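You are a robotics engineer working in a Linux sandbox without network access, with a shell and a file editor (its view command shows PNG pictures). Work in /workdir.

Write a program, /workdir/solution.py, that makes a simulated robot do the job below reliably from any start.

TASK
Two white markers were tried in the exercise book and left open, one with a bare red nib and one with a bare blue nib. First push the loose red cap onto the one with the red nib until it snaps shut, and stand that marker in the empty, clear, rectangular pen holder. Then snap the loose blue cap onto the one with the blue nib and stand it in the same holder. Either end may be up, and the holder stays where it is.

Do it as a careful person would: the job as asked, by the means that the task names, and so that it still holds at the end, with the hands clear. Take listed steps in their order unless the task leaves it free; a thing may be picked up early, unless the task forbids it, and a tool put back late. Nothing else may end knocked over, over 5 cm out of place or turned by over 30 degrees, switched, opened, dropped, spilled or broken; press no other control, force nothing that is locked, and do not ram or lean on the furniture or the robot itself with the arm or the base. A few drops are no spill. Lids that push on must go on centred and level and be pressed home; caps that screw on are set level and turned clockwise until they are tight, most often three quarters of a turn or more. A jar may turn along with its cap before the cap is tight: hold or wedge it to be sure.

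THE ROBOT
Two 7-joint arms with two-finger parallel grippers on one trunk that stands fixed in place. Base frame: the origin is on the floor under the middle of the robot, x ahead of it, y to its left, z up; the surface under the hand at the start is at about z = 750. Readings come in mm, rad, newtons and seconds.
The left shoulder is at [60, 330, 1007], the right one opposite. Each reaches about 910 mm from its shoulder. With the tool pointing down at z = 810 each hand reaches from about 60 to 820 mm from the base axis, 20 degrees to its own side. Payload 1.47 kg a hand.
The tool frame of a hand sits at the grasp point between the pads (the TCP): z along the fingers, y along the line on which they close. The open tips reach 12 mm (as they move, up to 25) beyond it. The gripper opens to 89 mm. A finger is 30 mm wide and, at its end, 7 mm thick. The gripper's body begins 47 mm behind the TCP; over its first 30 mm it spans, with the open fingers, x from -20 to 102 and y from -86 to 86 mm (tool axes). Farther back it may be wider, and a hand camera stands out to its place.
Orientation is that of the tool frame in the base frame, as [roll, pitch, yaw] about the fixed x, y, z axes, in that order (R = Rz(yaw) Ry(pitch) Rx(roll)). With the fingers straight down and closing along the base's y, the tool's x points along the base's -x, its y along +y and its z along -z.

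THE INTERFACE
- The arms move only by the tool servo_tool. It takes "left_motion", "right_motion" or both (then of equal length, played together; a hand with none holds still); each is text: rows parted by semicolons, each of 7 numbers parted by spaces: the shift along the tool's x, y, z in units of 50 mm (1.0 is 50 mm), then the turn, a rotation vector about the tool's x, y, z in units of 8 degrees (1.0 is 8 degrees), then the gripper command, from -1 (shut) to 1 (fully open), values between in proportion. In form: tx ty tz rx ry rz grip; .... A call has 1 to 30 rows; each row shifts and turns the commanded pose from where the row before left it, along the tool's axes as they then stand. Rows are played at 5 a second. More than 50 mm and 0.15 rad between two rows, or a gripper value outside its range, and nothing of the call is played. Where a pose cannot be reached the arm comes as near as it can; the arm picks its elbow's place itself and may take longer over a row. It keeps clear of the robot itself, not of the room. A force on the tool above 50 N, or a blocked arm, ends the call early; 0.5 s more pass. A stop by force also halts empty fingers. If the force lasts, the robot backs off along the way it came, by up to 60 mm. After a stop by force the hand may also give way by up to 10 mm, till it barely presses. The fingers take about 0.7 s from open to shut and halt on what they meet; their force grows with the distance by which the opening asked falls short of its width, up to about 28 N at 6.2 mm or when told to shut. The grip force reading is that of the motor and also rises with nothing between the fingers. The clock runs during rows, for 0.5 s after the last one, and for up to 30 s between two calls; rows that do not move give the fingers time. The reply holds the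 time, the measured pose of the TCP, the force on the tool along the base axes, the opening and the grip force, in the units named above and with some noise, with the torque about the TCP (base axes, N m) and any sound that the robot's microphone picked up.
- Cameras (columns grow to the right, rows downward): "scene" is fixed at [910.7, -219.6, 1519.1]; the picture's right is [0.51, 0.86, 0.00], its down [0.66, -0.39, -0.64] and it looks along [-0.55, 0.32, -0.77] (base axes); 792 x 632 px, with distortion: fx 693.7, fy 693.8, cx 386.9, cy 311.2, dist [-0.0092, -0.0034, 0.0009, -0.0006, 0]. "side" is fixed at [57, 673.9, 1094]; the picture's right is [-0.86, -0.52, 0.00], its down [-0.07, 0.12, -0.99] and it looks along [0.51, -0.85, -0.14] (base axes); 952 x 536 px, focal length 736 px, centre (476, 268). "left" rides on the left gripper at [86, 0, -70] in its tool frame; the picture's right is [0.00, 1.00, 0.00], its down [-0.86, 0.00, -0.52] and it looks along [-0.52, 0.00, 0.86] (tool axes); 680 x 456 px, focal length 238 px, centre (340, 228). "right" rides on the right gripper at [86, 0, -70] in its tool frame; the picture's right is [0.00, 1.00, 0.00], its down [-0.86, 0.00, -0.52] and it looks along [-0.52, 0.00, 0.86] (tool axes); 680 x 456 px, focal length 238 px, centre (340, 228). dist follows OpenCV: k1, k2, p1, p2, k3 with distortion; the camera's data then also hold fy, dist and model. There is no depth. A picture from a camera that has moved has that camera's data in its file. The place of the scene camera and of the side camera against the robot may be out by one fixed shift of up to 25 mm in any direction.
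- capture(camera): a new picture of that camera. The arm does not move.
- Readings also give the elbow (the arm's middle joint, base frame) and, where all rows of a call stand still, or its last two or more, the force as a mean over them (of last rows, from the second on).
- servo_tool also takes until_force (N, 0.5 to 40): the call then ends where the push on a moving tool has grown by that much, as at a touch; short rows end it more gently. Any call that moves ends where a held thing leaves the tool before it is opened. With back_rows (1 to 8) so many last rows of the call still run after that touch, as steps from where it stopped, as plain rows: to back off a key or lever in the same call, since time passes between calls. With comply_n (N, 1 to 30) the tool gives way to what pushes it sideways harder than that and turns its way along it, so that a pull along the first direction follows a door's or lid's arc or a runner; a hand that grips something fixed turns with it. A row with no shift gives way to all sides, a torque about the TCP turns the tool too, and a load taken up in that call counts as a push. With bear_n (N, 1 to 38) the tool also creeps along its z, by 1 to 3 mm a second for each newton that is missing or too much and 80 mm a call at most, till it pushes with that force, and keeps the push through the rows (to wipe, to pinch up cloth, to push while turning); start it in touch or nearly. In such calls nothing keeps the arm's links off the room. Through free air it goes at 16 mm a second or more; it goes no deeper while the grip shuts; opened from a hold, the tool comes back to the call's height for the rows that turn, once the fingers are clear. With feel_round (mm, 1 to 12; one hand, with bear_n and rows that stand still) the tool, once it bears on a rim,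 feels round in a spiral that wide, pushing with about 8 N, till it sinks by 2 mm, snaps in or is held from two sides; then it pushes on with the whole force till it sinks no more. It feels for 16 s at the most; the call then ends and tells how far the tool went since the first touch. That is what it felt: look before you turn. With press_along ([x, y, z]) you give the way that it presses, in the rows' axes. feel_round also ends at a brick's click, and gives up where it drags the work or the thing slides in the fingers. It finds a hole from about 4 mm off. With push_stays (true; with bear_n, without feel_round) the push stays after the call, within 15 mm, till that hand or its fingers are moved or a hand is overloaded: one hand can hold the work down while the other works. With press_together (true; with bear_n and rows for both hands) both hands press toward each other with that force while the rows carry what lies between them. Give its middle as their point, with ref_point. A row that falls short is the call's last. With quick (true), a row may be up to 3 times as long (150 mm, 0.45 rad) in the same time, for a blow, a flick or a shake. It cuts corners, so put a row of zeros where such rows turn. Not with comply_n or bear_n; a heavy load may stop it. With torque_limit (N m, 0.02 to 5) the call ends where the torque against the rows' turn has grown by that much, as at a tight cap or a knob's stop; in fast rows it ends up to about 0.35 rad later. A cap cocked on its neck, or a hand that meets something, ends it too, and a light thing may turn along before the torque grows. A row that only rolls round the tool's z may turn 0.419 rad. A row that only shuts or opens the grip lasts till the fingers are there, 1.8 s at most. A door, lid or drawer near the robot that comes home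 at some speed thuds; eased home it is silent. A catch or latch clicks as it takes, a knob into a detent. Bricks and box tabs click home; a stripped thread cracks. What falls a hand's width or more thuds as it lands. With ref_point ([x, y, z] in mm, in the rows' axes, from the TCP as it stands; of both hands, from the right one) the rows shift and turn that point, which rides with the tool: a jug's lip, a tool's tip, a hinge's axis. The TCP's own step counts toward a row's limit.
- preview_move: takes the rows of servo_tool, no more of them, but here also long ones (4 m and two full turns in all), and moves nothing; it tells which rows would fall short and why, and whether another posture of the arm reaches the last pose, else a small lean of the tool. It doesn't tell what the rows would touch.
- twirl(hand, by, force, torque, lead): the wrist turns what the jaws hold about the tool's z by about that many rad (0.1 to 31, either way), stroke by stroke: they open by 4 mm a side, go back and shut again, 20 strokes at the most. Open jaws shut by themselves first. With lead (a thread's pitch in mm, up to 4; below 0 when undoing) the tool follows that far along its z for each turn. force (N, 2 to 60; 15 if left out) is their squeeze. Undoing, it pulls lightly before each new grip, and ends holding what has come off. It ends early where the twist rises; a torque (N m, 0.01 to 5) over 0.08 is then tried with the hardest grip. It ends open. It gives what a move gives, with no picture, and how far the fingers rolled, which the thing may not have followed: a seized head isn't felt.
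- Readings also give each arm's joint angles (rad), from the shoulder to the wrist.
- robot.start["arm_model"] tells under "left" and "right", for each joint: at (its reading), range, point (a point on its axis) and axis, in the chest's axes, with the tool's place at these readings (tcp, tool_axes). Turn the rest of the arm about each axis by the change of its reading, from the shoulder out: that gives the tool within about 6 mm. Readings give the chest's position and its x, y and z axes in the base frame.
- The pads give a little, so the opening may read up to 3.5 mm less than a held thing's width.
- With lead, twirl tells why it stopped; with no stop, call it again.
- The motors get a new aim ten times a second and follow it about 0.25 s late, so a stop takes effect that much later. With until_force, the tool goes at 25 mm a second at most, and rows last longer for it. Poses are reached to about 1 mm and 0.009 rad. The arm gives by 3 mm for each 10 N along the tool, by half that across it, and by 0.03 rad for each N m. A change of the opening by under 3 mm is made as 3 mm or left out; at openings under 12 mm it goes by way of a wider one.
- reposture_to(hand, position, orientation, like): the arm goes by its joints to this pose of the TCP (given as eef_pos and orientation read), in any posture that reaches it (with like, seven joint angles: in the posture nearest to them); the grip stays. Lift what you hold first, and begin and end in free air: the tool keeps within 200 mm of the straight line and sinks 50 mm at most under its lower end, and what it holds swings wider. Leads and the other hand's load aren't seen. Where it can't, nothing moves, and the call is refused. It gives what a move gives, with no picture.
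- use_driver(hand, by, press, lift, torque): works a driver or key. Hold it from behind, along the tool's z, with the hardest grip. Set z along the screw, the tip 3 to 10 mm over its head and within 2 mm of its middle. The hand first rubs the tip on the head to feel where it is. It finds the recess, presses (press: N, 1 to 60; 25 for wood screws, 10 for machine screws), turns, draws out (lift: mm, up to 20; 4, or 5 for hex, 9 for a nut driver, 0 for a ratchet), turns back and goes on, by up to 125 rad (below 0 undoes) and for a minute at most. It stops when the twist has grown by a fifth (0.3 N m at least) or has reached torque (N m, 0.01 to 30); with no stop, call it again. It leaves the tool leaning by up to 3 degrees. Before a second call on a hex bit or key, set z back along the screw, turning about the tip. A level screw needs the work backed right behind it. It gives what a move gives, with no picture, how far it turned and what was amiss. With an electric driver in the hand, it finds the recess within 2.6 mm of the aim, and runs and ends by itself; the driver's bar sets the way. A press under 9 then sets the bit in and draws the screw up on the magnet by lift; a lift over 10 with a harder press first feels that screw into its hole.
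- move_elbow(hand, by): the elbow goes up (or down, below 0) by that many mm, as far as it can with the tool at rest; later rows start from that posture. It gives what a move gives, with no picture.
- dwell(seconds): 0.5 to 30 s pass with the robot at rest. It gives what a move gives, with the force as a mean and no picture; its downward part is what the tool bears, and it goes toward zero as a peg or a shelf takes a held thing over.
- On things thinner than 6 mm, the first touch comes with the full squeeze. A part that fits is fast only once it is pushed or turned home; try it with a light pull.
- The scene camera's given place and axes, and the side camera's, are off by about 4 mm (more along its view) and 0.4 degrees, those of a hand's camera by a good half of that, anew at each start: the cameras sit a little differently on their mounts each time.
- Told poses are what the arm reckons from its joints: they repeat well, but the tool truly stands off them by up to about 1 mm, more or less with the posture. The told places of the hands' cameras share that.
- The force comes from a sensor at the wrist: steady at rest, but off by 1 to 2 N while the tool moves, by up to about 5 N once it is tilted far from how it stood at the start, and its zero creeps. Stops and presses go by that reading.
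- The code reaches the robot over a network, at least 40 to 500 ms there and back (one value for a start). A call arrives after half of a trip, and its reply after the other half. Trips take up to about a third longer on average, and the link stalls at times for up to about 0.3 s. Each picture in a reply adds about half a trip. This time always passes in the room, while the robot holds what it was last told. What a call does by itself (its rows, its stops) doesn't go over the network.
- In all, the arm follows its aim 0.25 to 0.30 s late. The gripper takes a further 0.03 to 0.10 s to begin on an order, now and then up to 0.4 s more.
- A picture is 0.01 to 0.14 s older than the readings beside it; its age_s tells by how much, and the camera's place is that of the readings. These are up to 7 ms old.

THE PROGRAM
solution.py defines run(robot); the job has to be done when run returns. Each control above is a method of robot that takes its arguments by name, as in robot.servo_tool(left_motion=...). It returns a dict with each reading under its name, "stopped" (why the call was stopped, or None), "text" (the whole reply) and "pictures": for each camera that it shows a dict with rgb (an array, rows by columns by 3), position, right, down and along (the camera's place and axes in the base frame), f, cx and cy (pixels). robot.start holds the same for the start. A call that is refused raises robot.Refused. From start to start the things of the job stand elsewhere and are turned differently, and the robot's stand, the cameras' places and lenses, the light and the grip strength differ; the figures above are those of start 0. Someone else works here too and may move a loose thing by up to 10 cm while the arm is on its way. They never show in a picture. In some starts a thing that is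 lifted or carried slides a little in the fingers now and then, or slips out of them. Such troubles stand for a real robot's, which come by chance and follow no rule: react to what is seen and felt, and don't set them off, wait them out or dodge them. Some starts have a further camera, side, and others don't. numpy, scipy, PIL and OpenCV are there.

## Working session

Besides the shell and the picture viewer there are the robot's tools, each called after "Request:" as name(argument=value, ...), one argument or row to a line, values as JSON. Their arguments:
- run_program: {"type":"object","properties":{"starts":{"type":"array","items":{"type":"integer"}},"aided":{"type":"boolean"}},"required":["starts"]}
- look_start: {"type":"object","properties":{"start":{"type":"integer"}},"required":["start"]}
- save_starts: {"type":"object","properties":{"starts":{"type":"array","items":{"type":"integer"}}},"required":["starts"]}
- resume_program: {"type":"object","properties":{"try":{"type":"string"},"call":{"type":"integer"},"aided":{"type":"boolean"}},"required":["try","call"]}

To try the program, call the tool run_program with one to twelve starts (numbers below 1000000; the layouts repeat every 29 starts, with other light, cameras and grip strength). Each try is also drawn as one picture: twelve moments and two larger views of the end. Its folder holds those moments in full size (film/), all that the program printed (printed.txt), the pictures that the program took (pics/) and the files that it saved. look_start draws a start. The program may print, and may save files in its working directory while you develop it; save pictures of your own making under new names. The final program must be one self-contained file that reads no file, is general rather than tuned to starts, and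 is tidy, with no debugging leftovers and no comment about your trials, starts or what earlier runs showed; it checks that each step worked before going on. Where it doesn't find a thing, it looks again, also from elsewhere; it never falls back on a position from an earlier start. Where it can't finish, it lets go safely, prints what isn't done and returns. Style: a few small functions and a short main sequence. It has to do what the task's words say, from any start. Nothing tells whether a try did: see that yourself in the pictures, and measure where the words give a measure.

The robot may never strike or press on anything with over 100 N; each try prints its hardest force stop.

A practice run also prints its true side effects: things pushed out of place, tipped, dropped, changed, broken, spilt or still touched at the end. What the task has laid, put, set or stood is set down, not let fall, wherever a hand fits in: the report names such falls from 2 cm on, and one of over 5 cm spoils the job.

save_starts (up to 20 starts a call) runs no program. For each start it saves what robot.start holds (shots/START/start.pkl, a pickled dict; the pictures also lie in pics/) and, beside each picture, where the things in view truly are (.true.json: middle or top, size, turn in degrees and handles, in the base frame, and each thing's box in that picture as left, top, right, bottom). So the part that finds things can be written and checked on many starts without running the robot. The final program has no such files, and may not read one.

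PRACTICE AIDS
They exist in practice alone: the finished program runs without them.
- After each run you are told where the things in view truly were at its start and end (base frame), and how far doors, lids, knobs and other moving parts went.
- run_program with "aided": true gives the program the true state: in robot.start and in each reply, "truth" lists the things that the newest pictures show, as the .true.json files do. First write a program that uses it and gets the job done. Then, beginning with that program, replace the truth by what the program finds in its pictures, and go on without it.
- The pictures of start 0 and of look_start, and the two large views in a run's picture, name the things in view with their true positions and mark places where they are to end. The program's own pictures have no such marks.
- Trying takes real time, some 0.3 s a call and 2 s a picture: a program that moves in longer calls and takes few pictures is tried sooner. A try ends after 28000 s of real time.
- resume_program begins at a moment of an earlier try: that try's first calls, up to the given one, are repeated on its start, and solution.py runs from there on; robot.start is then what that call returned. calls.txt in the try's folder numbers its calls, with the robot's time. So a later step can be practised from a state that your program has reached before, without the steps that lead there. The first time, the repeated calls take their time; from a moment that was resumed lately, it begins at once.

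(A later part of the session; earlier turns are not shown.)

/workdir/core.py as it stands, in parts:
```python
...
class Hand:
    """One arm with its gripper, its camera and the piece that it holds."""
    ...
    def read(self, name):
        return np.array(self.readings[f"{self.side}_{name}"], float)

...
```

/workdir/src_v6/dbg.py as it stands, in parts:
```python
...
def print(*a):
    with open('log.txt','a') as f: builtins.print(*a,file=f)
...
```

Request:
run_program(
  starts=[125,126,127,128,129,130,131,132,133,134,135,136],
)

```text
start 125: the program ran to its end; ended at 465 s after 270 calls; force stops 0; side effects: none; picture: runs/040_start125/film.png
truly, at the start (base frame, mm): red whiteboard marker middle [620.0, -191.0, 758.0], turned 117.0 degrees; pen holder middle [624.0, 35.0, 801.0], turned -91.0 degrees; blue big-tank marker middle [533.0, -120.0, 759.0], turned 86.0 degrees; blue big-tank marker cap middle [530.0, 119.0, 769.0], turned -90.0 degrees
truly, at the end (base frame, mm): red whiteboard marker middle [636.0, 5.0, 824.0], turned -91.0 degrees; pen holder middle [625.0, 34.0, 801.0], turned -92.0 degrees; blue big-tank marker middle [617.0, 60.0, 814.0], turned -88.0 degrees; scale tare key middle [773.0, 285.0, 766.0], slid to -0.0 (shut 0.0, open 2.0); scale power key middle [788.0, 396.0, 766.0], slid to -0.0 (shut 0.0, open 2.0); blue big-tank marker cap middle [609.0, 66.0, 865.0], turned -125.0 degrees; charging pad middle [750.0, -535.0, 754.0], turned -90.0 degrees; desk scale middle [856.0, 329.0, 759.0], turned -98.0 degrees; right desk drawer middle [629.0, -220.0, 652.0], slid to 0.0 (shut 0.0, open 320.0); red whiteboard marker cap middle [646.0, -1.0, 886.0], turned -165.0 degrees; exercise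 book's right page middle [857.0, -90.0, 754.0], its own corners [[744.0, -35.0, 752.0], [761.0, -171.0, 754.0], [970.0, -145.0, 753.0], [952.0, -8.0, 752.0]], 100% lying open; charging pad lead middle [850.0, -579.0, 752.0]; exercise book middle [857.0, -91.0, 752.0], turned -83.0 degrees; game controller middle [962.0, -287.0, 768.0], turned -90.0 degrees; exercise book's left page middle [839.0, 49.0, 754.0], its own corners [[727.0, 104.0, 753.0], [744.0, -33.0, 752.0], [952.0, -6.0, 752.0], [935.0, 130.0, 756.0]], 100% lying open; exercise book cover middle [840.0, 47.0, 752.0], turned to 0.0 degrees (shut 180.0, open 0.0)
truly, parts that move: right desk drawer slides from 0 (shut) to 320 (open) mm: 0 at the start, 0 to 0 on the way, 0 at the end; scale tare key slides from 0 (shut) to 2 (open) mm: -0 at the start, -0 to -0 on the way, -0 at the end; scale power key slides from 0 (shut) to 2 (open) mm: -0 at the start, -0 to -0 on the way, -0 at the end; left desk drawer slides from 0 (shut) to 320 (open) mm: 0 at the start, 0 to 0 on the way, 0 at the end; exercise book cover turns from 180 (shut) to 0 (open) degrees: 0 at the start, 0 to 0 on the way, 0 at the end; thumb stick turns from 0 (shut) to 20 (open) degrees: 0 at the start, 0 to 0 on the way, 0 at the end

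start 126: the program ran to its end; ended at 514 s after 257 calls; force stops 0; side effects: none; picture: runs/040_start126/film.png
truly, at the start (base frame, mm): red whiteboard marker middle [570.0, -191.0, 758.0], turned 117.0 degrees; pen holder middle [496.0, 15.0, 801.0], turned 23.0 degrees; blue big-tank marker middle [483.0, -120.0, 759.0], turned 86.0 degrees; blue big-tank marker cap middle [480.0, 119.0, 769.0], turned -90.0 degrees; red whiteboard marker cap middle [600.0, 150.0, 768.0], turned -90.0 degrees
truly, at the end (base frame, mm): red whiteboard marker middle [525.0, 15.0, 824.0], turned -94.0 degrees; pen holder middle [495.0, 15.0, 801.0], turned 23.0 degrees; blue big-tank marker middle [468.0, 13.0, 814.0], turned -98.0 degrees; scale tare key middle [723.0, 285.0, 766.0], slid to -0.0 (shut 0.0, open 2.0); right desk drawer middle [579.0, -220.0, 652.0], slid to 0.0 (shut 0.0, open 320.0); red whiteboard marker cap middle [536.0, 8.0, 886.0], turned -122.0 degrees; charging pad middle [700.0, -535.0, 754.0], turned -90.0 degrees; desk scale middle [806.0, 329.0, 759.0], turned -98.0 degrees; blue big-tank marker cap middle [460.0, 18.0, 865.0], turned -99.0 degrees; exercise book's right page middle [807.0, -90.0, 754.0], its own corners [[694.0, -35.0, 752.0], [711.0, -171.0, 754.0], [920.0, -145.0, 753.0], [902.0, -8.0, 752.0]], 100% lying open; charging pad lead middle [800.0, -579.0, 752.0]; exercise book middle [807.0, -91.0, 752.0], turned -83.0 degrees; exercise book's left page middle [789.0, 49.0, 754.0], its own corners [[677.0, 104.0, 753.0], [694.0, -33.0, 752.0], [902.0, -6.0, 752.0], [885.0, 130.0, 756.0]], 100% lying open; exercise book cover middle [790.0, 47.0, 752.0], turned to 0.0 degrees (shut 180.0, open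 0.0); game controller middle [912.0, -287.0, 768.0], turned -90.0 degrees
truly, parts that move: right desk drawer slides from 0 (shut) to 320 (open) mm: 0 at the start, 0 to 0 on the way, 0 at the end; scale tare key slides from 0 (shut) to 2 (open) mm: -0 at the start, -0 to -0 on the way, -0 at the end; scale power key slides from 0 (shut) to 2 (open) mm: -0 at the start, -0 to -0 on the way, -0 at the end; left desk drawer slides from 0 (shut) to 320 (open) mm: 0 at the start, 0 to 0 on the way, 0 at the end; exercise book cover turns from 180 (shut) to 0 (open) degrees: 0 at the start, 0 to 0 on the way, 0 at the end

start 127: the program ran to its end; ended at 601 s after 339 calls; force stops 0; side effects: none; picture: runs/040_start127/film.png
truly, at the start (base frame, mm): red whiteboard marker middle [520.0, -141.0, 758.0], turned 117.0 degrees; pen holder middle [499.0, 278.0, 801.0], turned -150.0 degrees; blue big-tank marker middle [433.0, -70.0, 759.0], turned 86.0 degrees; blue big-tank marker cap middle [430.0, 169.0, 769.0], turned -90.0 degrees; red whiteboard marker cap middle [550.0, 200.0, 768.0], turned -90.0 degrees; scale tare key middle [673.0, 335.0, 766.0], slid to -0.0 (shut 0.0, open 2.0)
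truly, at the end (base frame, mm): red whiteboard marker middle [530.0, 282.0, 824.0], turned -61.0 degrees; pen holder middle [499.0, 278.0, 801.0], turned -150.0 degrees; blue big-tank marker middle [473.0, 274.0, 814.0], turned -70.0 degrees; red whiteboard marker cap middle [541.0, 276.0, 886.0], turned -32.0 degrees; blue big-tank marker cap middle [464.0, 277.0, 866.0], turned -100.0 degrees; scale tare key middle [673.0, 335.0, 766.0], slid to -0.0 (shut 0.0, open 2.0); scale power key middle [688.0, 446.0, 766.0], slid to -0.0 (shut 0.0, open 2.0); charging pad middle [650.0, -485.0, 754.0], turned -90.0 degrees; desk scale middle [756.0, 379.0, 759.0], turned -98.0 degrees; charging pad lead middle [750.0, -529.0, 752.0]; exercise book's left page middle [739.0, 99.0, 754.0], its own corners [[627.0, 154.0, 753.0], [644.0, 17.0, 752.0], [852.0, 44.0, 752.0], [835.0, 180.0, 756.0]], 100% lying open; exercise book cover middle [740.0, 97.0, 752.0], turned to 0.0 degrees (shut 180.0, open 0.0); game controller middle [862.0, -237.0, 768.0], turned -90.0 degrees; exercise book's right page middle [757.0, -40.0, 754.0], its own corners [[644.0, 15.0, 752.0], [661.0, -121.0, 754.0], [870.0, -95.0, 753.0], [852.0, 42.0, 752.0]], 100% lying open; exercise book middle [757.0, -41.0, 752.0], turned -83.0 degrees
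truly, parts that move: scale tare key slides from 0 (shut) to 2 (open) mm: -0 at the start, -0 to -0 on the way, -0 at the end; scale power key slides from 0 (shut) to 2 (open) mm: -0 at the start, -0 to -0 on the way, -0 at the end; exercise book cover turns from 180 (shut) to 0 (open) degrees: 0 at the start, 0 to 0 on the way, 0 at the end
the red cap slipped out of the left hand

start 128: the program ran to its end; ended at 418 s after 266 calls; force stops 0; side effects: red board marker/cap on the floor; picture: runs/040_start128/film.png
truly, at the start (base frame, mm): red whiteboard marker middle [620.0, -191.0, 758.0], turned 117.0 degrees; pen holder middle [616.0, 78.0, 801.0], turned -173.0 degrees; blue big-tank marker middle [533.0, -120.0, 759.0], turned 86.0 degrees; blue big-tank marker cap middle [530.0, 119.0, 769.0], turned -90.0 degrees
truly, at the end (base frame, mm): red whiteboard marker middle [619.0, -122.0, 758.0], turned -177.0 degrees; pen holder middle [616.0, 78.0, 801.0], turned -173.0 degrees; blue big-tank marker middle [533.0, -120.0, 759.0], turned 86.0 degrees; scale tare key middle [773.0, 285.0, 766.0], slid to -0.0 (shut 0.0, open 2.0); scale power key middle [788.0, 396.0, 766.0], slid to -0.0 (shut 0.0, open 2.0); blue big-tank marker cap middle [530.0, 119.0, 769.0], turned -90.0 degrees; desk scale middle [856.0, 329.0, 759.0], turned -98.0 degrees; charging pad middle [750.0, -535.0, 754.0], turned -90.0 degrees; right desk drawer middle [629.0, -220.0, 652.0], slid to 0.0 (shut 0.0, open 320.0); left desk drawer middle [629.0, 500.0, 652.0], slid to 0.0 (shut 0.0, open 320.0); exercise book's right page middle [857.0, -90.0, 754.0], its own corners [[744.0, -35.0, 752.0], [761.0, -171.0, 754.0], [970.0, -145.0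, 753.0], [952.0, -8.0, 752.0]], 100% lying open; exercise book middle [857.0, -91.0, 752.0], turned -83.0 degrees; charging pad lead middle [850.0, -579.0, 752.0]; controller back button middle [978.0, -287.0, 786.0], slid to -0.0 (shut 0.0, open 2.0); exercise book's left page middle [839.0, 49.0, 754.0], its own corners [[727.0, 104.0, 753.0], [744.0, -33.0, 752.0], [952.0, -6.0, 752.0], [935.0, 130.0, 756.0]], 100% lying open; game controller middle [962.0, -287.0, 768.0], turned -90.0 degrees
truly, parts that move: right desk drawer slides from 0 (shut) to 320 (open) mm: 0 at the start, 0 to 0 on the way, 0 at the end; scale power key slides from 0 (shut) to 2 (open) mm: -0 at the start, -0 to -0 on the way, -0 at the end; left desk drawer slides from 0 (shut) to 320 (open) mm: 0 at the start, 0 to 0 on the way, 0 at the end; exercise book cover turns from 180 (shut) to 0 (open) degrees: 0 at the start, 0 to 0 on the way, 0 at the end; scale tare key slides from 0 (shut) to 2 (open) mm: -0 at the start, -0 to -0 on the way, -0 at the end; controller back button slides from 0 (shut) to 2 (open) mm: -0 at the start, -0 to -0 on the way, -0 at the end; thumb stick turns from 0 (shut) to 20 (open) degrees: 0 at the start, 0 to 0 on the way, 0 at the end
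the red cap slipped out of the left hand
the red cap slipped out of the left hand
the red cap is not found
the red cap is not found
the red cap is not found
Not done: the red marker is neither capped nor in the holder.
Not done: the blue marker is neither capped nor in the holder.

start 129: the program ran to its end; ended at 417 s after 250 calls; force stops 0; side effects: none; picture: runs/040_start129/film.png
truly, at the start (base frame, mm): red whiteboard marker middle [620.0, -191.0, 758.0], turned 117.0 degrees; pen holder middle [458.0, 61.0, 801.0], turned 137.0 degrees; blue big-tank marker middle [533.0, -120.0, 759.0], turned 86.0 degrees; blue big-tank marker cap middle [530.0, 119.0, 769.0], turned -90.0 degrees; red whiteboard marker cap middle [650.0, 150.0, 768.0], turned -90.0 degrees
truly, at the end (base frame, mm): red whiteboard marker middle [482.0, 51.0, 824.0], turned -95.0 degrees; pen holder middle [455.0, 62.0, 801.0], turned 135.0 degrees; blue big-tank marker middle [430.0, 74.0, 814.0], turned -93.0 degrees; scale tare key middle [773.0, 285.0, 766.0], slid to -0.0 (shut 0.0, open 2.0); red whiteboard marker cap middle [496.0, 53.0, 886.0], turned -123.0 degrees; desk scale middle [856.0, 329.0, 759.0], turned -98.0 degrees; charging pad middle [750.0, -535.0, 754.0], turned -90.0 degrees; blue big-tank marker cap middle [420.0, 71.0, 865.0], turned -154.0 degrees; exercise book's right page middle [857.0, -90.0, 754.0], its own corners [[744.0, -35.0, 752.0], [761.0, -171.0, 754.0], [970.0, -145.0, 753.0], [952.0, -8.0, 752.0]], 100% lying open; exercise book middle [857.0, -91.0, 752.0], turned -83.0 degrees; charging pad lead middle [850.0, -579.0, 752.0]; exercise book's left page middle [839.0, 49.0, 754.0], its own corners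 [[727.0, 104.0, 753.0], [744.0, -33.0, 752.0], [952.0, -6.0, 752.0], [935.0, 130.0, 756.0]], 100% lying open; exercise book cover middle [840.0, 47.0, 752.0], turned to 0.0 degrees (shut 180.0, open 0.0)
truly, parts that move: right desk drawer slides from 0 (shut) to 320 (open) mm: 0 at the start, 0 to 0 on the way, 0 at the end; left desk drawer slides from 0 (shut) to 320 (open) mm: 0 at the start, 0 to 0 on the way, 0 at the end; exercise book cover turns from 180 (shut) to 0 (open) degrees: 0 at the start, 0 to 0 on the way, 0 at the end; scale tare key slides from 0 (shut) to 2 (open) mm: -0 at the start, -0 to -0 on the way, -0 at the end; scale power key slides from 0 (shut) to 2 (open) mm: -0 at the start, -0 to -0 on the way, -0 at the end

start 130: the program ran to its end; ended at 502 s after 273 calls; force stops 0; side effects: none; picture: runs/040_start130/film.png
truly, at the start (base frame, mm): red whiteboard marker middle [620.0, -241.0, 758.0], turned 117.0 degrees; pen holder middle [472.0, -34.0, 801.0], turned 29.0 degrees; blue big-tank marker middle [533.0, -170.0, 759.0], turned 86.0 degrees; blue big-tank marker cap middle [530.0, 69.0, 769.0], turned -90.0 degrees; red whiteboard marker cap middle [650.0, 100.0, 768.0], turned -90.0 degrees
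truly, at the end (base frame, mm): red whiteboard marker middle [499.0, -30.0, 823.0], turned -99.0 degrees; pen holder middle [470.0, -33.0, 801.0], turned 29.0 degrees; blue big-tank marker middle [443.0, -37.0, 814.0], turned -104.0 degrees; scale power key middle [788.0, 346.0, 766.0], slid to -0.0 (shut 0.0, open 2.0); scale tare key middle [773.0, 235.0, 766.0], slid to -0.0 (shut 0.0, open 2.0); red whiteboard marker cap middle [513.0, -37.0, 885.0], turned -127.0 degrees; desk scale middle [856.0, 280.0, 759.0], turned -98.0 degrees; blue big-tank marker cap middle [434.0, -33.0, 866.0], turned -163.0 degrees; charging pad middle [750.0, -585.0, 754.0], turned -90.0 degrees; exercise book's right page middle [857.0, -140.0, 754.0], its own corners [[744.0, -84.0, 752.0], [761.0, -221.0, 754.0], [970.0, -195.0, 753.0], [952.0, -58.0, 752.0]], 100% lying open; exercise book middle [857.0, -141.0, 752.0], turned -83.0 degrees; controller back button middle [978.0, -337.0, 786.0], slid to -0.0 (shut 0.0, open 2.0); game controller middle [962.0, -337.0, 768.0], turned -90.0 degrees; controller pairing button middle [990.0, -321.0, 786.0], slid to -0.0 (shut 0.0, open 2.0); thumb stick middle [1006.0, -324.0, 793.0], turned to 0.0 degrees (shut 0.0, open 20.0); charging pad lead middle [851.0, -628.0, 752.0]
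truly, parts that move: right desk drawer slides from 0 (shut) to 320 (open) mm: 0 at the start, 0 to 0 on the way, 0 at the end; scale power key slides from 0 (shut) to 2 (open) mm: -0 at the start, -0 to -0 on the way, -0 at the end; scale tare key slides from 0 (shut) to 2 (open) mm: -0 at the start, -0 to -0 on the way, -0 at the end; left desk drawer slides from 0 (shut) to 320 (open) mm: 0 at the start, 0 to 0 on the way, 0 at the end; exercise book cover turns from 180 (shut) to 0 (open) degrees: 0 at the start, 0 to 0 on the way, 0 at the end; controller back button slides from 0 (shut) to 2 (open) mm: -0 at the start, -0 to -0 on the way, -0 at the end; controller pairing button slides from 0 (shut) to 2 (open) mm: -0 at the start, -0 to -0 on the way, -0 at the end; thumb stick turns from 0 (shut) to 20 (open) degrees: 0 at the start, 0 to 0 on the way, 0 at the end

start 131: the program ran to its end; ended at 506 s after 262 calls; force stops 0; side effects: none; picture: runs/040_start131/film.png
truly, at the start (base frame, mm): red whiteboard marker middle [570.0, -141.0, 758.0], turned 117.0 degrees; pen holder middle [430.0, 86.0, 801.0], turned 97.0 degrees; blue big-tank marker middle [483.0, -70.0, 759.0], turned 86.0 degrees; blue big-tank marker cap middle [480.0, 169.0, 769.0], turned -90.0 degrees; red whiteboard marker cap middle [600.0, 200.0, 768.0], turned -90.0 degrees; right desk drawer middle [579.0, -170.0, 652.0], slid to 0.0 (shut 0.0, open 320.0)
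truly, at the end (base frame, mm): red whiteboard marker middle [443.0, 61.0, 823.0], turned -92.0 degrees; pen holder middle [428.0, 87.0, 801.0], turned 99.0 degrees; blue big-tank marker middle [415.0, 110.0, 814.0], turned -90.0 degrees; scale tare key middle [723.0, 335.0, 766.0], slid to -0.0 (shut 0.0, open 2.0); blue big-tank marker cap middle [407.0, 115.0, 865.0], turned -166.0 degrees; red whiteboard marker cap middle [457.0, 55.0, 885.0], turned -119.0 degrees; charging pad middle [700.0, -485.0, 754.0], turned -90.0 degrees; desk scale middle [806.0, 379.0, 759.0], turned -98.0 degrees; charging pad lead middle [800.0, -529.0, 752.0]; exercise book's left page middle [789.0, 99.0, 754.0], its own corners [[677.0, 154.0, 753.0], [694.0, 17.0, 752.0], [902.0, 44.0, 752.0], [885.0, 180.0, 756.0]], 100% lying open; exercise book cover middle [790.0, 97.0, 752.0], turned to 0.0 degrees (shut 180.0, open 0.0); controller back button middle [928.0, -237.0, 786.0], slid to -0.0 (shut 0.0, open 2.0); game controller middle [912.0, -237.0, 768.0], turned -90.0 degrees; exercise book's right page middle [807.0, -40.0, 754.0], its own corners [[694.0, 15.0, 752.0], [711.0, -121.0, 754.0], [920.0, -95.0, 753.0], [902.0, 42.0, 752.0]], 100% lying open; exercise book middle [807.0, -41.0, 752.0], turned -83.0 degrees
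truly, parts that move: right desk drawer slides from 0 (shut) to 320 (open) mm: 0 at the start, 0 to 0 on the way, 0 at the end; scale tare key slides from 0 (shut) to 2 (open) mm: -0 at the start, -0 to -0 on the way, -0 at the end; scale power key slides from 0 (shut) to 2 (open) mm: -0 at the start, -0 to -0 on the way, -0 at the end; left desk drawer slides from 0 (shut) to 320 (open) mm: 0 at the start, 0 to 0 on the way, 0 at the end; exercise book cover turns from 180 (shut) to 0 (open) degrees: 0 at the start, 0 to 0 on the way, 0 at the end; controller back button slides from 0 (shut) to 2 (open) mm: -0 at the start, -0 to -0 on the way, -0 at the end

start 132: the program ran to its end; ended at 859 s after 420 calls; force stops 0; side effects: none; picture: runs/040_start132/film.png
truly, at the start (base frame, mm): red whiteboard marker middle [570.0, -191.0, 758.0], turned 117.0 degrees; pen holder middle [564.0, -83.0, 801.0], turned 32.0 degrees; blue big-tank marker middle [483.0, -120.0, 759.0], turned 86.0 degrees; blue big-tank marker cap middle [480.0, 119.0, 769.0], turned -90.0 degrees; red whiteboard marker cap middle [600.0, 150.0, 768.0], turned -90.0 degrees; scale tare key middle [723.0, 285.0, 766.0], slid to -0.0 (shut 0.0, open 2.0)
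truly, at the end (base frame, mm): red whiteboard marker middle [595.0, -77.0, 824.0], turned -86.0 degrees; pen holder middle [564.0, -83.0, 801.0], turned 33.0 degrees; blue big-tank marker middle [547.0, -91.0, 813.0], turned -102.0 degrees; blue big-tank marker cap middle [547.0, -92.0, 866.0], turned -134.0 degrees; red whiteboard marker cap middle [606.0, -84.0, 886.0], turned 86.0 degrees; scale tare key middle [723.0, 285.0, 766.0], slid to -0.0 (shut 0.0, open 2.0); scale power key middle [738.0, 396.0, 766.0], slid to -0.0 (shut 0.0, open 2.0); charging pad middle [700.0, -535.0, 754.0], turned -90.0 degrees; desk scale middle [806.0, 330.0, 759.0], turned -98.0 degrees; exercise book's right page middle [807.0, -90.0, 754.0], its own corners [[694.0, -34.0, 752.0], [711.0, -171.0, 754.0], [920.0, -145.0, 753.0], [902.0, -8.0, 752.0]], 100% lying open; charging pad lead middle [801.0, -578.0, 752.0]; exercise book middle [807.0, -91.0, 752.0], turned -83.0 degrees; exercise book's left page middle [789.0, 49.0, 754.0], its own corners [[677.0, 104.0, 753.0], [694.0, -33.0, 752.0], [902.0, -6.0, 752.0], [885.0, 130.0, 756.0]], 100% lying open; controller back button middle [928.0, -287.0, 786.0], slid to -0.0 (shut 0.0, open 2.0); exercise book cover middle [790.0, 47.0, 752.0], turned to 0.0 degrees (shut 180.0, open 0.0); game controller middle [912.0, -287.0, 768.0], turned -90.0 degrees
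truly, parts that move: scale tare key slides from 0 (shut) to 2 (open) mm: -0 at the start, -0 to -0 on the way, -0 at the end; right desk drawer slides from 0 (shut) to 320 (open) mm: 0 at the start, 0 to 0 on the way, 0 at the end; controller back button slides from 0 (shut) to 2 (open) mm: -0 at the start, -0 to -0 on the way, -0 at the end; scale power key slides from 0 (shut) to 2 (open) mm: -0 at the start, -0 to -0 on the way, -0 at the end; left desk drawer slides from 0 (shut) to 320 (open) mm: 0 at the start, 0 to 0 on the way, 0 at the end; exercise book cover turns from 180 (shut) to 0 (open) degrees: 0 at the start, 0 to 0 on the way, 0 at the end; controller pairing button slides from 0 (shut) to 2 (open) mm: -0 at the start, -0 to -0 on the way, -0 at the end
the red cap slipped out of the left hand
the red cap slipped out of the left hand
the red cap slipped out of the left hand

start 133: the program ran to its end; ended at 1124 s after 547 calls; force stops 0; side effects: none; picture: runs/040_start133/film.png
truly, at the start (base frame, mm): red whiteboard marker middle [520.0, -191.0, 758.0], turned 117.0 degrees; pen holder middle [352.0, -3.0, 801.0], turned -80.0 degrees; blue big-tank marker middle [433.0, -120.0, 759.0], turned 86.0 degrees; blue big-tank marker cap middle [430.0, 119.0, 769.0], turned -90.0 degrees; red whiteboard marker cap middle [550.0, 150.0, 768.0], turned -90.0 degrees
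truly, at the end (base frame, mm): red whiteboard marker middle [367.0, -25.0, 823.0], turned -115.0 degrees; pen holder middle [350.0, -1.0, 801.0], turned -79.0 degrees; blue big-tank marker middle [336.0, 23.0, 814.0], turned -107.0 degrees; desk scale middle [756.0, 329.0, 759.0], turned -98.0 degrees; charging pad middle [650.0, -535.0, 754.0], turned -90.0 degrees; red whiteboard marker cap middle [380.0, -34.0, 885.0], turned 64.0 degrees; blue big-tank marker cap middle [328.0, 26.0, 866.0], turned -139.0 degrees; exercise book's right page middle [757.0, -90.0, 754.0], its own corners [[644.0, -35.0, 752.0], [661.0, -171.0, 754.0], [870.0, -145.0, 753.0], [852.0, -8.0, 752.0]], 100% lying open; charging pad lead middle [750.0, -579.0, 752.0]; exercise book middle [757.0, -91.0, 752.0], turned -83.0 degrees; exercise book's left page middle [739.0, 49.0, 754.0], its own corners [[627.0, 104.0, 753.0], [644.0, -33.0, 752.0], [852.0, -6.0, 752.0], [835.0, 130.0, 756.0]], 100% lying open; game controller middle [862.0, -287.0, 768.0], turned -90.0 degrees; exercise book cover middle [740.0, 47.0, 752.0], turned to 0.0 degrees (shut 180.0, open 0.0)
truly, parts that move: scale tare key slides from 0 (shut) to 2 (open) mm: -0 at the start, -0 to -0 on the way, -0 at the end; scale power key slides from 0 (shut) to 2 (open) mm: -0 at the start, -0 to -0 on the way, -0 at the end; exercise book cover turns from 180 (shut) to 0 (open) degrees: 0 at the start, 0 to 0 on the way, 0 at the end; controller back button slides from 0 (shut) to 2 (open) mm: -0 at the start, -0 to -0 on the way, -0 at the end; thumb stick turns from 0 (shut) to 20 (open) degrees: 0 at the start, 0 to 0 on the way, 0 at the end
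the red cap slipped out of the left hand
the red cap slipped out of the left hand
the red cap slipped out of the left hand
the red cap slipped out of the left hand

start 134: the program ran to its end; ended at 910 s after 509 calls; force stops 0; side effects: none; picture: runs/040_start134/film.png
truly, at the start (base frame, mm): red whiteboard marker middle [620.0, -191.0, 758.0], turned 117.0 degrees; pen holder middle [672.0, 238.0, 801.0], turned -102.0 degrees; blue big-tank marker middle [533.0, -120.0, 759.0], turned 86.0 degrees; blue big-tank marker cap middle [530.0, 119.0, 769.0], turned -90.0 degrees
truly, at the end (base frame, mm): red whiteboard marker middle [690.0, 263.0, 824.0], turned -67.0 degrees; pen holder middle [672.0, 238.0, 801.0], turned -102.0 degrees; blue big-tank marker middle [658.0, 215.0, 814.0], turned -72.0 degrees; red whiteboard marker cap middle [702.0, 268.0, 886.0], turned 156.0 degrees; blue big-tank marker cap middle [648.0, 211.0, 865.0], turned -110.0 degrees; scale tare key middle [773.0, 285.0, 766.0], slid to -0.0 (shut 0.0, open 2.0); scale power key middle [788.0, 396.0, 766.0], slid to -0.0 (shut 0.0, open 2.0); charging pad middle [750.0, -535.0, 754.0], turned -90.0 degrees; desk scale middle [856.0, 329.0, 759.0], turned -98.0 degrees; exercise book's right page middle [857.0, -90.0, 754.0], its own corners [[744.0, -35.0, 752.0], [761.0, -171.0, 754.0], [970.0, -145.0, 753.0], [952.0, -8.0, 752.0]], 100% lying open; charging pad lead middle [850.0, -579.0, 752.0]; exercise book middle [857.0, -91.0, 752.0], turned -83.0 degrees; game controller middle [962.0, -287.0, 768.0], turned -90.0 degrees; exercise book's left page middle [839.0, 49.0, 754.0], its own corners [[727.0, 104.0, 753.0], [744.0, -33.0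, 752.0], [952.0, -6.0, 752.0], [935.0, 130.0, 756.0]], 100% lying open; exercise book cover middle [840.0, 47.0, 752.0], turned to 0.0 degrees (shut 180.0, open 0.0); small whiteboard middle [800.0, 660.0, 753.0], turned -87.0 degrees
truly, parts that move: right desk drawer slides from 0 (shut) to 320 (open) mm: 0 at the start, 0 to 0 on the way, 0 at the end; scale tare key slides from 0 (shut) to 2 (open) mm: -0 at the start, -0 to -0 on the way, -0 at the end; left desk drawer slides from 0 (shut) to 320 (open) mm: 0 at the start, 0 to 0 on the way, 0 at the end; exercise book cover turns from 180 (shut) to 0 (open) degrees: 0 at the start, 0 to 0 on the way, 0 at the end; scale power key slides from 0 (shut) to 2 (open) mm: -0 at the start, -0 to -0 on the way, -0 at the end; thumb stick turns from 0 (shut) to 20 (open) degrees: 0 at the start, 0 to 0 on the way, 0 at the end; controller trigger slides from 0 (shut) to 4 (open) mm: -0 at the start, -0 to -0 on the way, -0 at the end; controller back button slides from 0 (shut) to 2 (open) mm: -0 at the start, -0 to -0 on the way, -0 at the end
the red cap slipped out of the left hand
the red cap slipped out of the left hand
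the red cap slipped out of the left hand
the red cap slipped out of the left hand

start 135: the program ran to its end; ended at 447 s after 259 calls; force stops 0; side effects: none; picture: runs/040_start135/film.png
truly, at the start (base frame, mm): red whiteboard marker middle [620.0, -191.0, 758.0], turned 117.0 degrees; pen holder middle [682.0, -80.0, 801.0], turned 11.0 degrees; blue big-tank marker middle [533.0, -120.0, 759.0], turned 86.0 degrees; blue big-tank marker cap middle [530.0, 119.0, 769.0], turned -90.0 degrees
truly, at the end (base frame, mm): red whiteboard marker middle [710.0, -86.0, 824.0], turned -93.0 degrees; pen holder middle [680.0, -79.0, 801.0], turned 9.0 degrees; blue big-tank marker middle [654.0, -72.0, 814.0], turned -96.0 degrees; scale tare key middle [773.0, 285.0, 766.0], slid to -0.0 (shut 0.0, open 2.0); red whiteboard marker cap middle [719.0, -96.0, 886.0], turned -121.0 degrees; scale power key middle [788.0, 396.0, 766.0], slid to -0.0 (shut 0.0, open 2.0); blue big-tank marker cap middle [648.0, -67.0, 866.0], turned -125.0 degrees; charging pad middle [750.0, -535.0, 754.0], turned -90.0 degrees; desk scale middle [856.0, 329.0, 759.0], turned -98.0 degrees; exercise book's right page middle [857.0, -90.0, 754.0], its own corners [[744.0, -35.0, 752.0], [761.0, -171.0, 754.0], [970.0, -145.0, 753.0], [952.0, -8.0, 752.0]], 100% lying open; exercise book middle [857.0, -91.0, 752.0], turned -83.0 degrees; charging pad lead middle [850.0, -579.0, 752.0]; game controller middle [962.0, -287.0, 768.0], turned -90.0 degrees; exercise book's left page middle [839.0, 49.0, 754.0], its own corners [[727.0, 104.0, 753.0], [744.0, -33.0, 752.0], [952.0, -6.0, 752.0], [935.0, 130.0, 756.0]], 100% lying open; exercise book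 cover middle [840.0, 47.0, 752.0], turned to 0.0 degrees (shut 180.0, open 0.0); thumb stick middle [1006.0, -274.0, 793.0], turned to 0.0 degrees (shut 0.0, open 20.0)
truly, parts that move: right desk drawer slides from 0 (shut) to 320 (open) mm: 0 at the start, 0 to 0 on the way, 0 at the end; scale tare key slides from 0 (shut) to 2 (open) mm: -0 at the start, -0 to -0 on the way, -0 at the end; left desk drawer slides from 0 (shut) to 320 (open) mm: 0 at the start, 0 to 0 on the way, 0 at the end; exercise book cover turns from 180 (shut) to 0 (open) degrees: 0 at the start, 0 to 0 on the way, 0 at the end; scale power key slides from 0 (shut) to 2 (open) mm: -0 at the start, -0 to -0 on the way, -0 at the end; thumb stick turns from 0 (shut) to 20 (open) degrees: 0 at the start, 0 to 0 on the way, 0 at the end; controller back button slides from 0 (shut) to 2 (open) mm: -0 at the start, -0 to -0 on the way, -0 at the end; controller pairing button slides from 0 (shut) to 2 (open) mm: -0 at the start, -0 to -0 on the way, -0 at the end

start 136: the program ran to its end; ended at 456 s after 259 calls; force stops 0; side effects: none; picture: runs/040_start136/film.png
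truly, at the start (base frame, mm): red whiteboard marker middle [570.0, -191.0, 758.0], turned 117.0 degrees; pen holder middle [510.0, 220.0, 801.0], turned -156.0 degrees; blue big-tank marker middle [483.0, -120.0, 759.0], turned 86.0 degrees; blue big-tank marker cap middle [480.0, 119.0, 769.0], turned -90.0 degrees; red whiteboard marker cap middle [600.0, 150.0, 768.0], turned -90.0 degrees; scale tare key middle [723.0, 285.0, 766.0], slid to -0.0 (shut 0.0, open 2.0); scale power key middle [738.0, 396.0, 766.0], slid to -0.0 (shut 0.0, open 2.0)
truly, at the end (base frame, mm): red whiteboard marker middle [540.0, 220.0, 824.0], turned -72.0 degrees; pen holder middle [509.0, 220.0, 801.0], turned -155.0 degrees; blue big-tank marker middle [481.0, 217.0, 814.0], turned -76.0 degrees; red whiteboard marker cap middle [551.0, 214.0, 886.0], turned -86.0 degrees; blue big-tank marker cap middle [474.0, 223.0, 865.0], turned -28.0 degrees; scale tare key middle [723.0, 285.0, 766.0], slid to -0.0 (shut 0.0, open 2.0); charging pad middle [700.0, -535.0, 754.0], turned -90.0 degrees; desk scale middle [806.0, 329.0, 759.0], turned -98.0 degrees; exercise book's right page middle [807.0, -90.0, 754.0], its own corners [[694.0, -35.0, 752.0], [711.0, -171.0, 754.0], [920.0, -145.0, 753.0], [902.0, -8.0, 752.0]], 100% lying open; charging pad lead middle [800.0, -579.0, 752.0]; exercise book middle [807.0, -91.0, 752.0], turned -83.0 degrees; exercise book's left page middle [789.0, 49.0, 754.0], its own corners [[677.0, 104.0, 753.0], [694.0, -33.0, 752.0], [902.0, -6.0, 752.0], [885.0, 130.0, 756.0]], 100% lying open; exercise book cover middle [790.0, 47.0, 752.0], turned to 0.0 degrees (shut 180.0, open 0.0); game controller middle [912.0, -287.0, 768.0], turned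 -90.0 degrees; small whiteboard middle [750.0, 660.0, 753.0], turned -87.0 degrees
truly, parts that move: scale tare key slides from 0 (shut) to 2 (open) mm: -0 at the start, -0 to -0 on the way, -0 at the end; scale power key slides from 0 (shut) to 2 (open) mm: -0 at the start, -0 to -0 on the way, -0 at the end; right desk drawer slides from 0 (shut) to 320 (open) mm: 0 at the start, 0 to 0 on the way, 0 at the end; left desk drawer slides from 0 (shut) to 320 (open) mm: 0 at the start, 0 to 0 on the way, 0 at the end; exercise book cover turns from 180 (shut) to 0 (open) degrees: 0 at the start, 0 to 0 on the way, 0 at the end; thumb stick turns from 0 (shut) to 20 (open) degrees: 0 at the start, 0 to 0 on the way, 0 at the end
```

```bash
cd /workdir && head -c 1500 runs/040_start128/calls.txt; echo; wc -l runs/040_start128/calls.txt; grep -n -i -E "left the|slip|leaves|stopped" runs/040_start128/calls.txt | head; sed -n 55,125p runs/040_start128/calls.txt | cut -c1-170
```

```text
1 3.9 s servo_tool
2 4.8 s move_elbow
3 8.7 s servo_tool
4 9.7 s move_elbow
5 10.6 s servo_tool
6 12.8 s servo_tool
7 13.8 s move_elbow
8 14.0 s capture
9 14.3 s capture
10 16.7 s servo_tool
11 17.7 s move_elbow
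12 18.5 s servo_tool
13 20.8 s servo_tool
14 21.9 s move_elbow
15 22.0 s capture
16 22.3 s capture
17 24.7 s servo_tool
18 25.6 s move_elbow
19 30.0 s servo_tool
20 32.4 s servo_tool
21 33.4 s move_elbow
22 33.6 s capture
23 36.0 s servo_tool
24 37.3 s servo_tool
25 38.2 s move_elbow
26 38.4 s capture
27 41.0 s servo_tool
28 42.0 s move_elbow
29 42.9 s servo_tool
30 45.5 s servo_tool
31 46.5 s move_elbow
32 46.7 s capture
33 47.1 s preview_move
34 48.4 s servo_tool
35 53.9 s servo_tool
36 54.8 s move_elbow
37 55.9 s servo_tool
38 61.8 s servo_tool
39 61.9 s capture
40 63.4 s servo_tool
41 65.3 s servo_tool
42 66.6 s servo_tool
43 70.2 s servo_tool
44 74.1 s servo_tool
45 75.1 s move_elbow
46 75.3 s preview_move
47 76.6 s servo_tool
48 80.9 s servo_tool
49 81.9 s move_elbow
50 87.4 s servo_tool
51 87.6 s capture
52 88.8 s servo_tool
53 90.6 s servo_tool
54 91.9 s servo_tool
55 93.4 s servo_tool
56 94.9 s servo_tool
57 99.1 s servo_tool
58 100.1 s move_elbow
59 101.6 s servo_tool
60 103.9 s servo_tool
61 104.9 s move_elbow
62 105.0 s capture
63 107.4 s servo_tool
64 108.7 s servo_tool
65 109.6 s move_elbow
66 109.8 s capture
67 112.5 s servo_tool
68 113.5 s move_elbow
69 113.8 s preview_move
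70 118.5 s servo_tool
71 120.1 s move_elbow
72 126.4 s servo_tool
73 130.5 s se
266 runs/040_start128/calls.txt
55 93.4 s servo_tool
56 94.9 s servo_tool
57 99.1 s servo_tool
58 100.1 s move_elbow
59 101.6 s servo_tool
60 103.9 s servo_tool
61 104.9 s move_elbow
62 105.0 s capture
63 107.4 s servo_tool
64 108.7 s servo_tool
65 109.6 s move_elbow
66 109.8 s capture
67 112.5 s servo_tool
68 113.5 s move_elbow
69 113.8 s preview_move
70 118.5 s servo_tool
71 120.1 s move_elbow
72 126.4 s servo_tool
73 130.5 s servo_tool
74 131.6 s servo_tool
75 132.9 s servo_tool
76 134.8 s servo_tool
77 139.1 s servo_tool
78 140.0 s move_elbow
79 140.2 s capture
80 140.5 s preview_move
81 142.0 s servo_tool
82 145.9 s servo_tool
83 146.8 s move_elbow
84 147.9 s servo_tool
85 153.8 s servo_tool
86 154.0 s capture
87 155.2 s servo_tool
88 157.3 s servo_tool
89 158.4 s servo_tool
90 162.1 s servo_tool
91 166.5 s servo_tool
92 167.5 s move_elbow
93 167.7 s preview_move
94 169.0 s servo_tool
95 170.9 s servo_tool
96 171.9 s move_elbow
97 177.3 s servo_tool
98 177.5 s capture
99 178.7 s servo_tool
100 180.7 s servo_tool
101 181.8 s servo_tool
102 185.5 s servo_tool
103 186.1 s preview_move
104 187.8 s servo_tool
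105 192.9 s servo_tool
106 193.9 s move_elbow
107 200.4 s servo_tool
108 205.2 s servo_tool
109 209.9 s servo_tool
110 212.8 s servo_tool
111 213.8 s move_elbow
112 217.5 s servo_tool
113 222.6 s servo_tool
114 223.6 s move_elbow
115 225.2 s servo_tool
116 226.7 s servo_tool
117 229.2 s servo_tool
118 230.1 s move_elbow
119 230.3 s capture
120 232.7 s servo_tool
121 234.4 s servo_tool
122 235.3 s move_elbow
123 235.5 s capture
124 236.4 s servo_tool
125 237.7 s servo_tool
```

View /workdir/runs/040_start128/film.png

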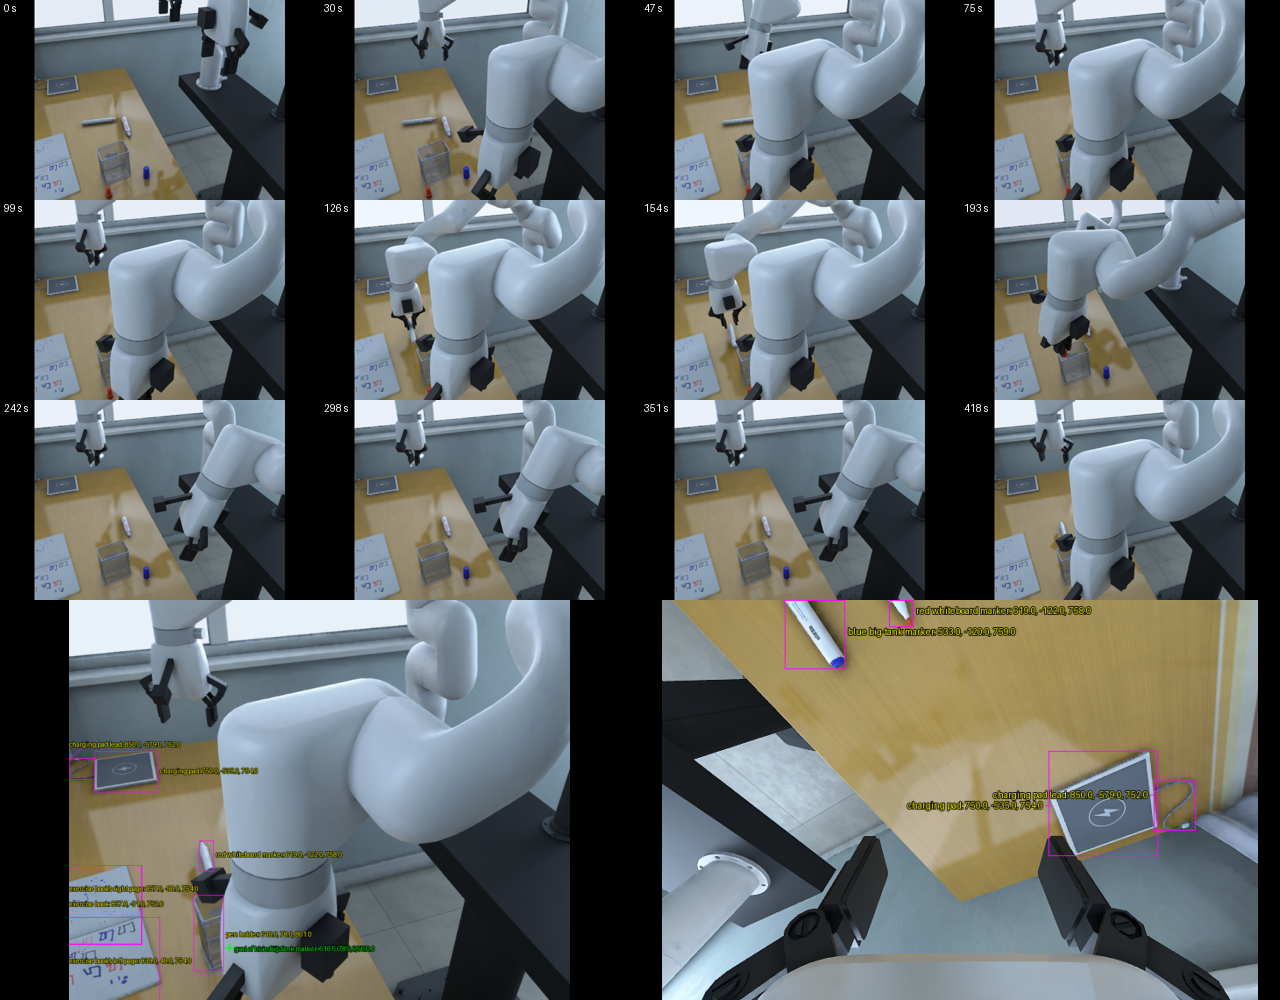

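```bash
cd /workdir && cat build.sh; ls src; cat src/*dbg*; cat lg.sh
```

```text
#!/bin/sh
cd /workdir; cat src/p0_head.py src/p1_see.py src/p2_hand.py src/p3_job.py > core.py
for e in "$@"; do F="$F src/$e.py"; done
cat core.py $F > solution.py; python -c "import ast;ast.parse(open('solution.py').read())" && wc -l core.py
dbg.py
old_p0.py
old_p1.py
p0_head.py
p1_see.py
p2_hand.py
p3_job.py
x_elbow.py
x_move.py
x_reach.py
x_rec.py
x_resume.py
x_stand.py


# ================= debug wrapper
import builtins, pickle, traceback
np.set_printoptions(precision=1,suppress=True,linewidth=200)
def print(*a):
    with open('log.txt','a') as f: builtins.print(*a,file=f)
TR={}; CNT=[0]; CALLS=[0]; RB=[None]
TN={'red open marker':'red whiteboard marker','blue open marker':'blue big-tank marker','red capped marker':'red whiteboard marker','blue capped marker':'blue big-tank marker','red marker':'red whiteboard marker','blue marker':'blue big-tank marker','red cap':'red whiteboard marker cap','blue cap':'blue big-tank marker cap','capped red marker':'red whiteboard marker','capped blue marker':'blue big-tank marker','pen holder':'pen holder'}
class Wrap:
    def __init__(s,r): s.r=r; s.start=r.start; s.Refused=r.Refused; s.clock=0
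    def __getattr__(s,k):
        def f(**kw):
            out=getattr(s.r,k)(**kw); CALLS[0]+=1; s.clock=out.get('clock',s.clock)
            for t in out.get('truth',[]): TR[t['name']]=t
            if k=='servo_tool' and (out.get('heard') or (out['stopped'] and 'as was asked' not in out['stopped'])): print('    !',s.clock,out.get('heard'),out['stopped'][:50] if out['stopped'] else None,out.get('left_eef_pos'))
            if k=='servo_tool' and any('out of reach' in q for q in out): print('    reach',s.clock,[(q[:5],str(v)[:150]) for q,v in out.items() if 'out of reach' in q])
            if k=='move_elbow' and out['stopped']: print('    elbow',out['stopped'])
            if k=='preview_move' and any('fall short' in q for q in out): print('    preview',[str(v)[:150] for q,v in out.items() if 'fall short' in q])
            return out
        return f
def terr(piece,rod):
    t=TR.get(TN[piece.name])
    if not t or rod is None: return ''
    if isinstance(rod,Box): return 'err %s %.0f'%((rod.foot-t['centre'])[:2],wrap(2*(rod.yaw-t['yaw']))/2)
    L=piece.length if 'capped' not in piece.name else (141 if 'red' in piece.name else 120)
    return 'err %s tilt %.0f/%s yaw %.0f/%s'%(along(rod,L/2)-t['centre'],np.degrees(np.arccos(np.clip(rod.axis[2],-1,1))),t['tilt'],azimuth(rod.axis),t['yaw'])
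def hook(cls,name,after):
    old=getattr(cls,name)
    def new(self,*a,**k):
        r=old(self,*a,**k); after(self,r,*a,**k); return r
    setattr(cls,name,new)
_pic=Hand.picture
def picture(self):
    p=_pic(self); self.last=p; return p
Hand.picture=picture
def _look(self,v):
    CNT[0]+=1; v.n=CNT[0]; import sys; who=sys._getframe(2).f_code.co_name
    pickle.dump(dict(pic=self.last,eye=v.eye,axes=v.axes,T=dict(TR),side=self.side,pos=self.pos,rot=self.rot,hands=[(h.pos,h.rot,h.piece and h.piece.name,h.load and tuple(h.load)) for h in JOB[0].hands]),open('v%02d_%s_%s.pkl'%(v.n,self.side[0],who.strip('<>')),'wb'))
hook(Hand,'look',_look)
_best=best_of
def best_of(g):
    g=sorted(g,key=lambda x:-x[0]); print('      v%d'%CNT[0],' '.join('%.2f'%x[0] for x in g[:3])); return _best(g)
hook(Job,'find',lambda s,r,t:print('  found',t.name,r.foot,terr(t,r)))
def _ch(s,r,h,o,w,b=None): print('  chose',h.side,r[0],Rotation.from_matrix(r[1]).as_euler('ZXY',degrees=True),'room %.0f'%s.room(h.points(*r,b.span(b.place,r[1]) if b else 18),b))
hook(Job,'choose',_ch)
hook(Hand,'grab',lambda s,r,p,rod:print('  grab',s.side,p.name,s.read('opening'),terr(p,rod),'t',RB[0].clock,'call',CALLS[0]))
_climb=climb; LC=[None]
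def climb(*a):
    LC[0]=_climb(*a); return LC[0]
hook(Hand,'refit',lambda s,r,v:print('  refit',s.piece.name,'v%d score %.2f'%(v[0].n,LC[0][0]),LC[0][1],terr(s.piece,s.carried)))
def _mv(s,r,pos,rot=None):
    e=np.linalg.norm(s.pos-pos); a=0 if rot is None else np.degrees(Rotation.from_matrix(s.rot.T@rot).magnitude())
    if e>4 or a>2: print('    short',s.side,pos,s.pos-pos,'%.1f'%a,np.round(s.read('joint angles'),2).tolist())
hook(Hand,'move',_mv)
def _feel(s,r,pos,rot=None,step=5,force=6):
    if r or step<5: print('  feel',s.side,r,'left',s.pos-pos,'foot',s.carried.foot if s.piece else '','F',s.read('wrist_force'),'el %.0f J1 %.2f J2 %.2f J7 %.2f'%(s.read('elbow')[2],*s.read('joint angles')[[0,1,6]]))
    elif np.linalg.norm(s.pos-pos)>3: print('    short feel',s.side,s.pos-pos,np.round(s.read('joint angles'),2).tolist())
hook(Hand,'feel',_feel)
FS=[]
hook(Hand,'shift',lambda s,r,w:FS.append(s.read('wrist_force')))
def _pr(s,r,w): print('  press','snap' in s.heard,len(FS),*FS[-4:],s.pos); FS.clear()
hook(Hand,'press',_pr)
hook(Hand,'seek',lambda s,r,w:print('  seek',s.carried.foot,s.readings.get('the %s tool went since the first touch'%s.side)))
hook(Job,'lay_down',lambda s,r,h:print('  laid down'))
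hook(Job,'in_holder',lambda s,r,p:print('  in holder',r,[TR.get(TN[p.whole.name],{}).get(k) for k in('centre','tilt')],'t',RB[0].clock))
JOB=[None]
def _init(s,r,robot): JOB[0]=s
hook(Job,'__init__',_init)
_run=run
def run(robot):
    RB[0]=Wrap(robot)
    try: _run(RB[0])
    except Exception: print(traceback.format_exc())
    print('END t',RB[0].clock,'calls',CALLS[0])
#!/bin/sh
# brief log: troubles, choices for standing, end
for d in "$@"; do echo "== $d"; grep -vE '^      v|^  (found|grab|refit|chose|feel|press|in holder)|snap None' $d/log.txt | cut -c1-170; grep -E '^  (chose).*-90\.' $d/log.txt | grep -v ' 180\. *\]' | cut -c1-80 | head -4; grep -E '^  (in holder)' $d/log.txt | cut -c1-80; done
```

```bash
cd /workdir && cat > src/x_slip.py <<'EOF'


_call=Hand.call
def call(self,tool,**a):
    had=self.piece; before=(self.pos,self.read('opening'),self.read('finger_force'),RB[0].clock)
    try:
        return _call(self,tool,**a)
    except Trouble as t:
        if had and not self.piece:
            print('  SLIP',had.name,tool,'call',CALLS[0],'from',*before,'to',self.pos,self.read('opening'),self.read('finger_force'),RB[0].clock)
            print('     ',self.readings.get('stopped'),'|',self.readings.get('heard'))
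        raise
    finally:
        if had and self.piece and had.is_cap: print('        c%d'%CALLS[0],tool,RB[0].clock,self.pos,self.read('opening'),self.read('finger_force'))
Hand.call=call
EOF
./build.sh dbg x_slip; grep -h "grab left red cap" runs/03[012]_*/log.txt | awk '{print $5}' | sort -n | tr '\n' ' '; echo; grep -h "grab left blue cap" runs/03[012]_*/log.txt | awk '{print $5}' | sort -n | tr '\n' ' '; echo; grep -H "slipped" runs/0[23]*/log.txt runs/0[34]*/printed.txt | sort | uniq -c
```

```text
937 core.py
marker marker marker marker marker marker marker marker marker marker marker marker marker marker marker marker marker marker marker marker marker 13.6 13.9 14.0 14.3 14.5 14.5 14.5 14.7 14.7 14.7 14.8 14.8 14.8 14.8 14.8 14.8 14.8 14.8 14.8 14.8 14.8 14.9 14.9 14.9 15.1 15.2 16.5 16.5 
marker marker marker marker marker marker marker marker marker marker marker marker marker marker marker marker marker marker marker 18.4 18.5 18.5 18.9 18.9 19.2 19.2 19.5 19.5 19.5 19.5 19.5 19.5 19.6 19.6 19.6 19.6 19.6 19.6 19.6 19.7 19.7 19.7 20.1 
      6 runs/023_start6/log.txt:the red cap slipped out of the left hand
      1 runs/024_start2/log.txt:the red cap slipped out of the left hand
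      3 runs/024_start6/log.txt:the red cap slipped out of the left hand
      1 runs/027_start17/log.txt:the capped red marker slipped out of the left hand
      1 runs/027_start6/log.txt:the capped red marker slipped out of the left hand
      1 runs/030_start70/log.txt:the red cap slipped out of the left hand
      1 runs/030_start78/log.txt:the red capped marker slipped out of the left hand
      1 runs/031_start82/log.txt:the blue cap slipped out of the left hand
      1 runs/031_start83/log.txt:the blue cap slipped out of the left hand
      1 runs/032_start6/log.txt:the red cap slipped out of the left hand
      1 runs/032_start82/log.txt:the blue cap slipped out of the left hand
      1 runs/032_start83/log.txt:the red cap slipped out of the left hand
      5 runs/033_start101/printed.txt:the red cap slipped out of the left hand
      1 runs/033_start103/printed.txt:the red capped marker slipped out of the left hand
      1 runs/033_start105/printed.txt:the blue capped marker slipped out of the left hand
      1 runs/035_start101/log.txt:the red cap slipped out of the left hand
      1 runs/036_start106/log.txt:the red cap slipped out of the left hand
      1 runs/040_start127/printed.txt:the red cap slipped out of the left hand
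      2 runs/040_start128/printed.txt:the red cap slipped out of the left hand
      3 runs/040_start132/printed.txt:the red cap slipped out of the left hand
      4 runs/040_start133/printed.txt:the red cap slipped out of the left hand
      4 runs/040_start134/printed.txt:the red cap slipped out of the left hand
```

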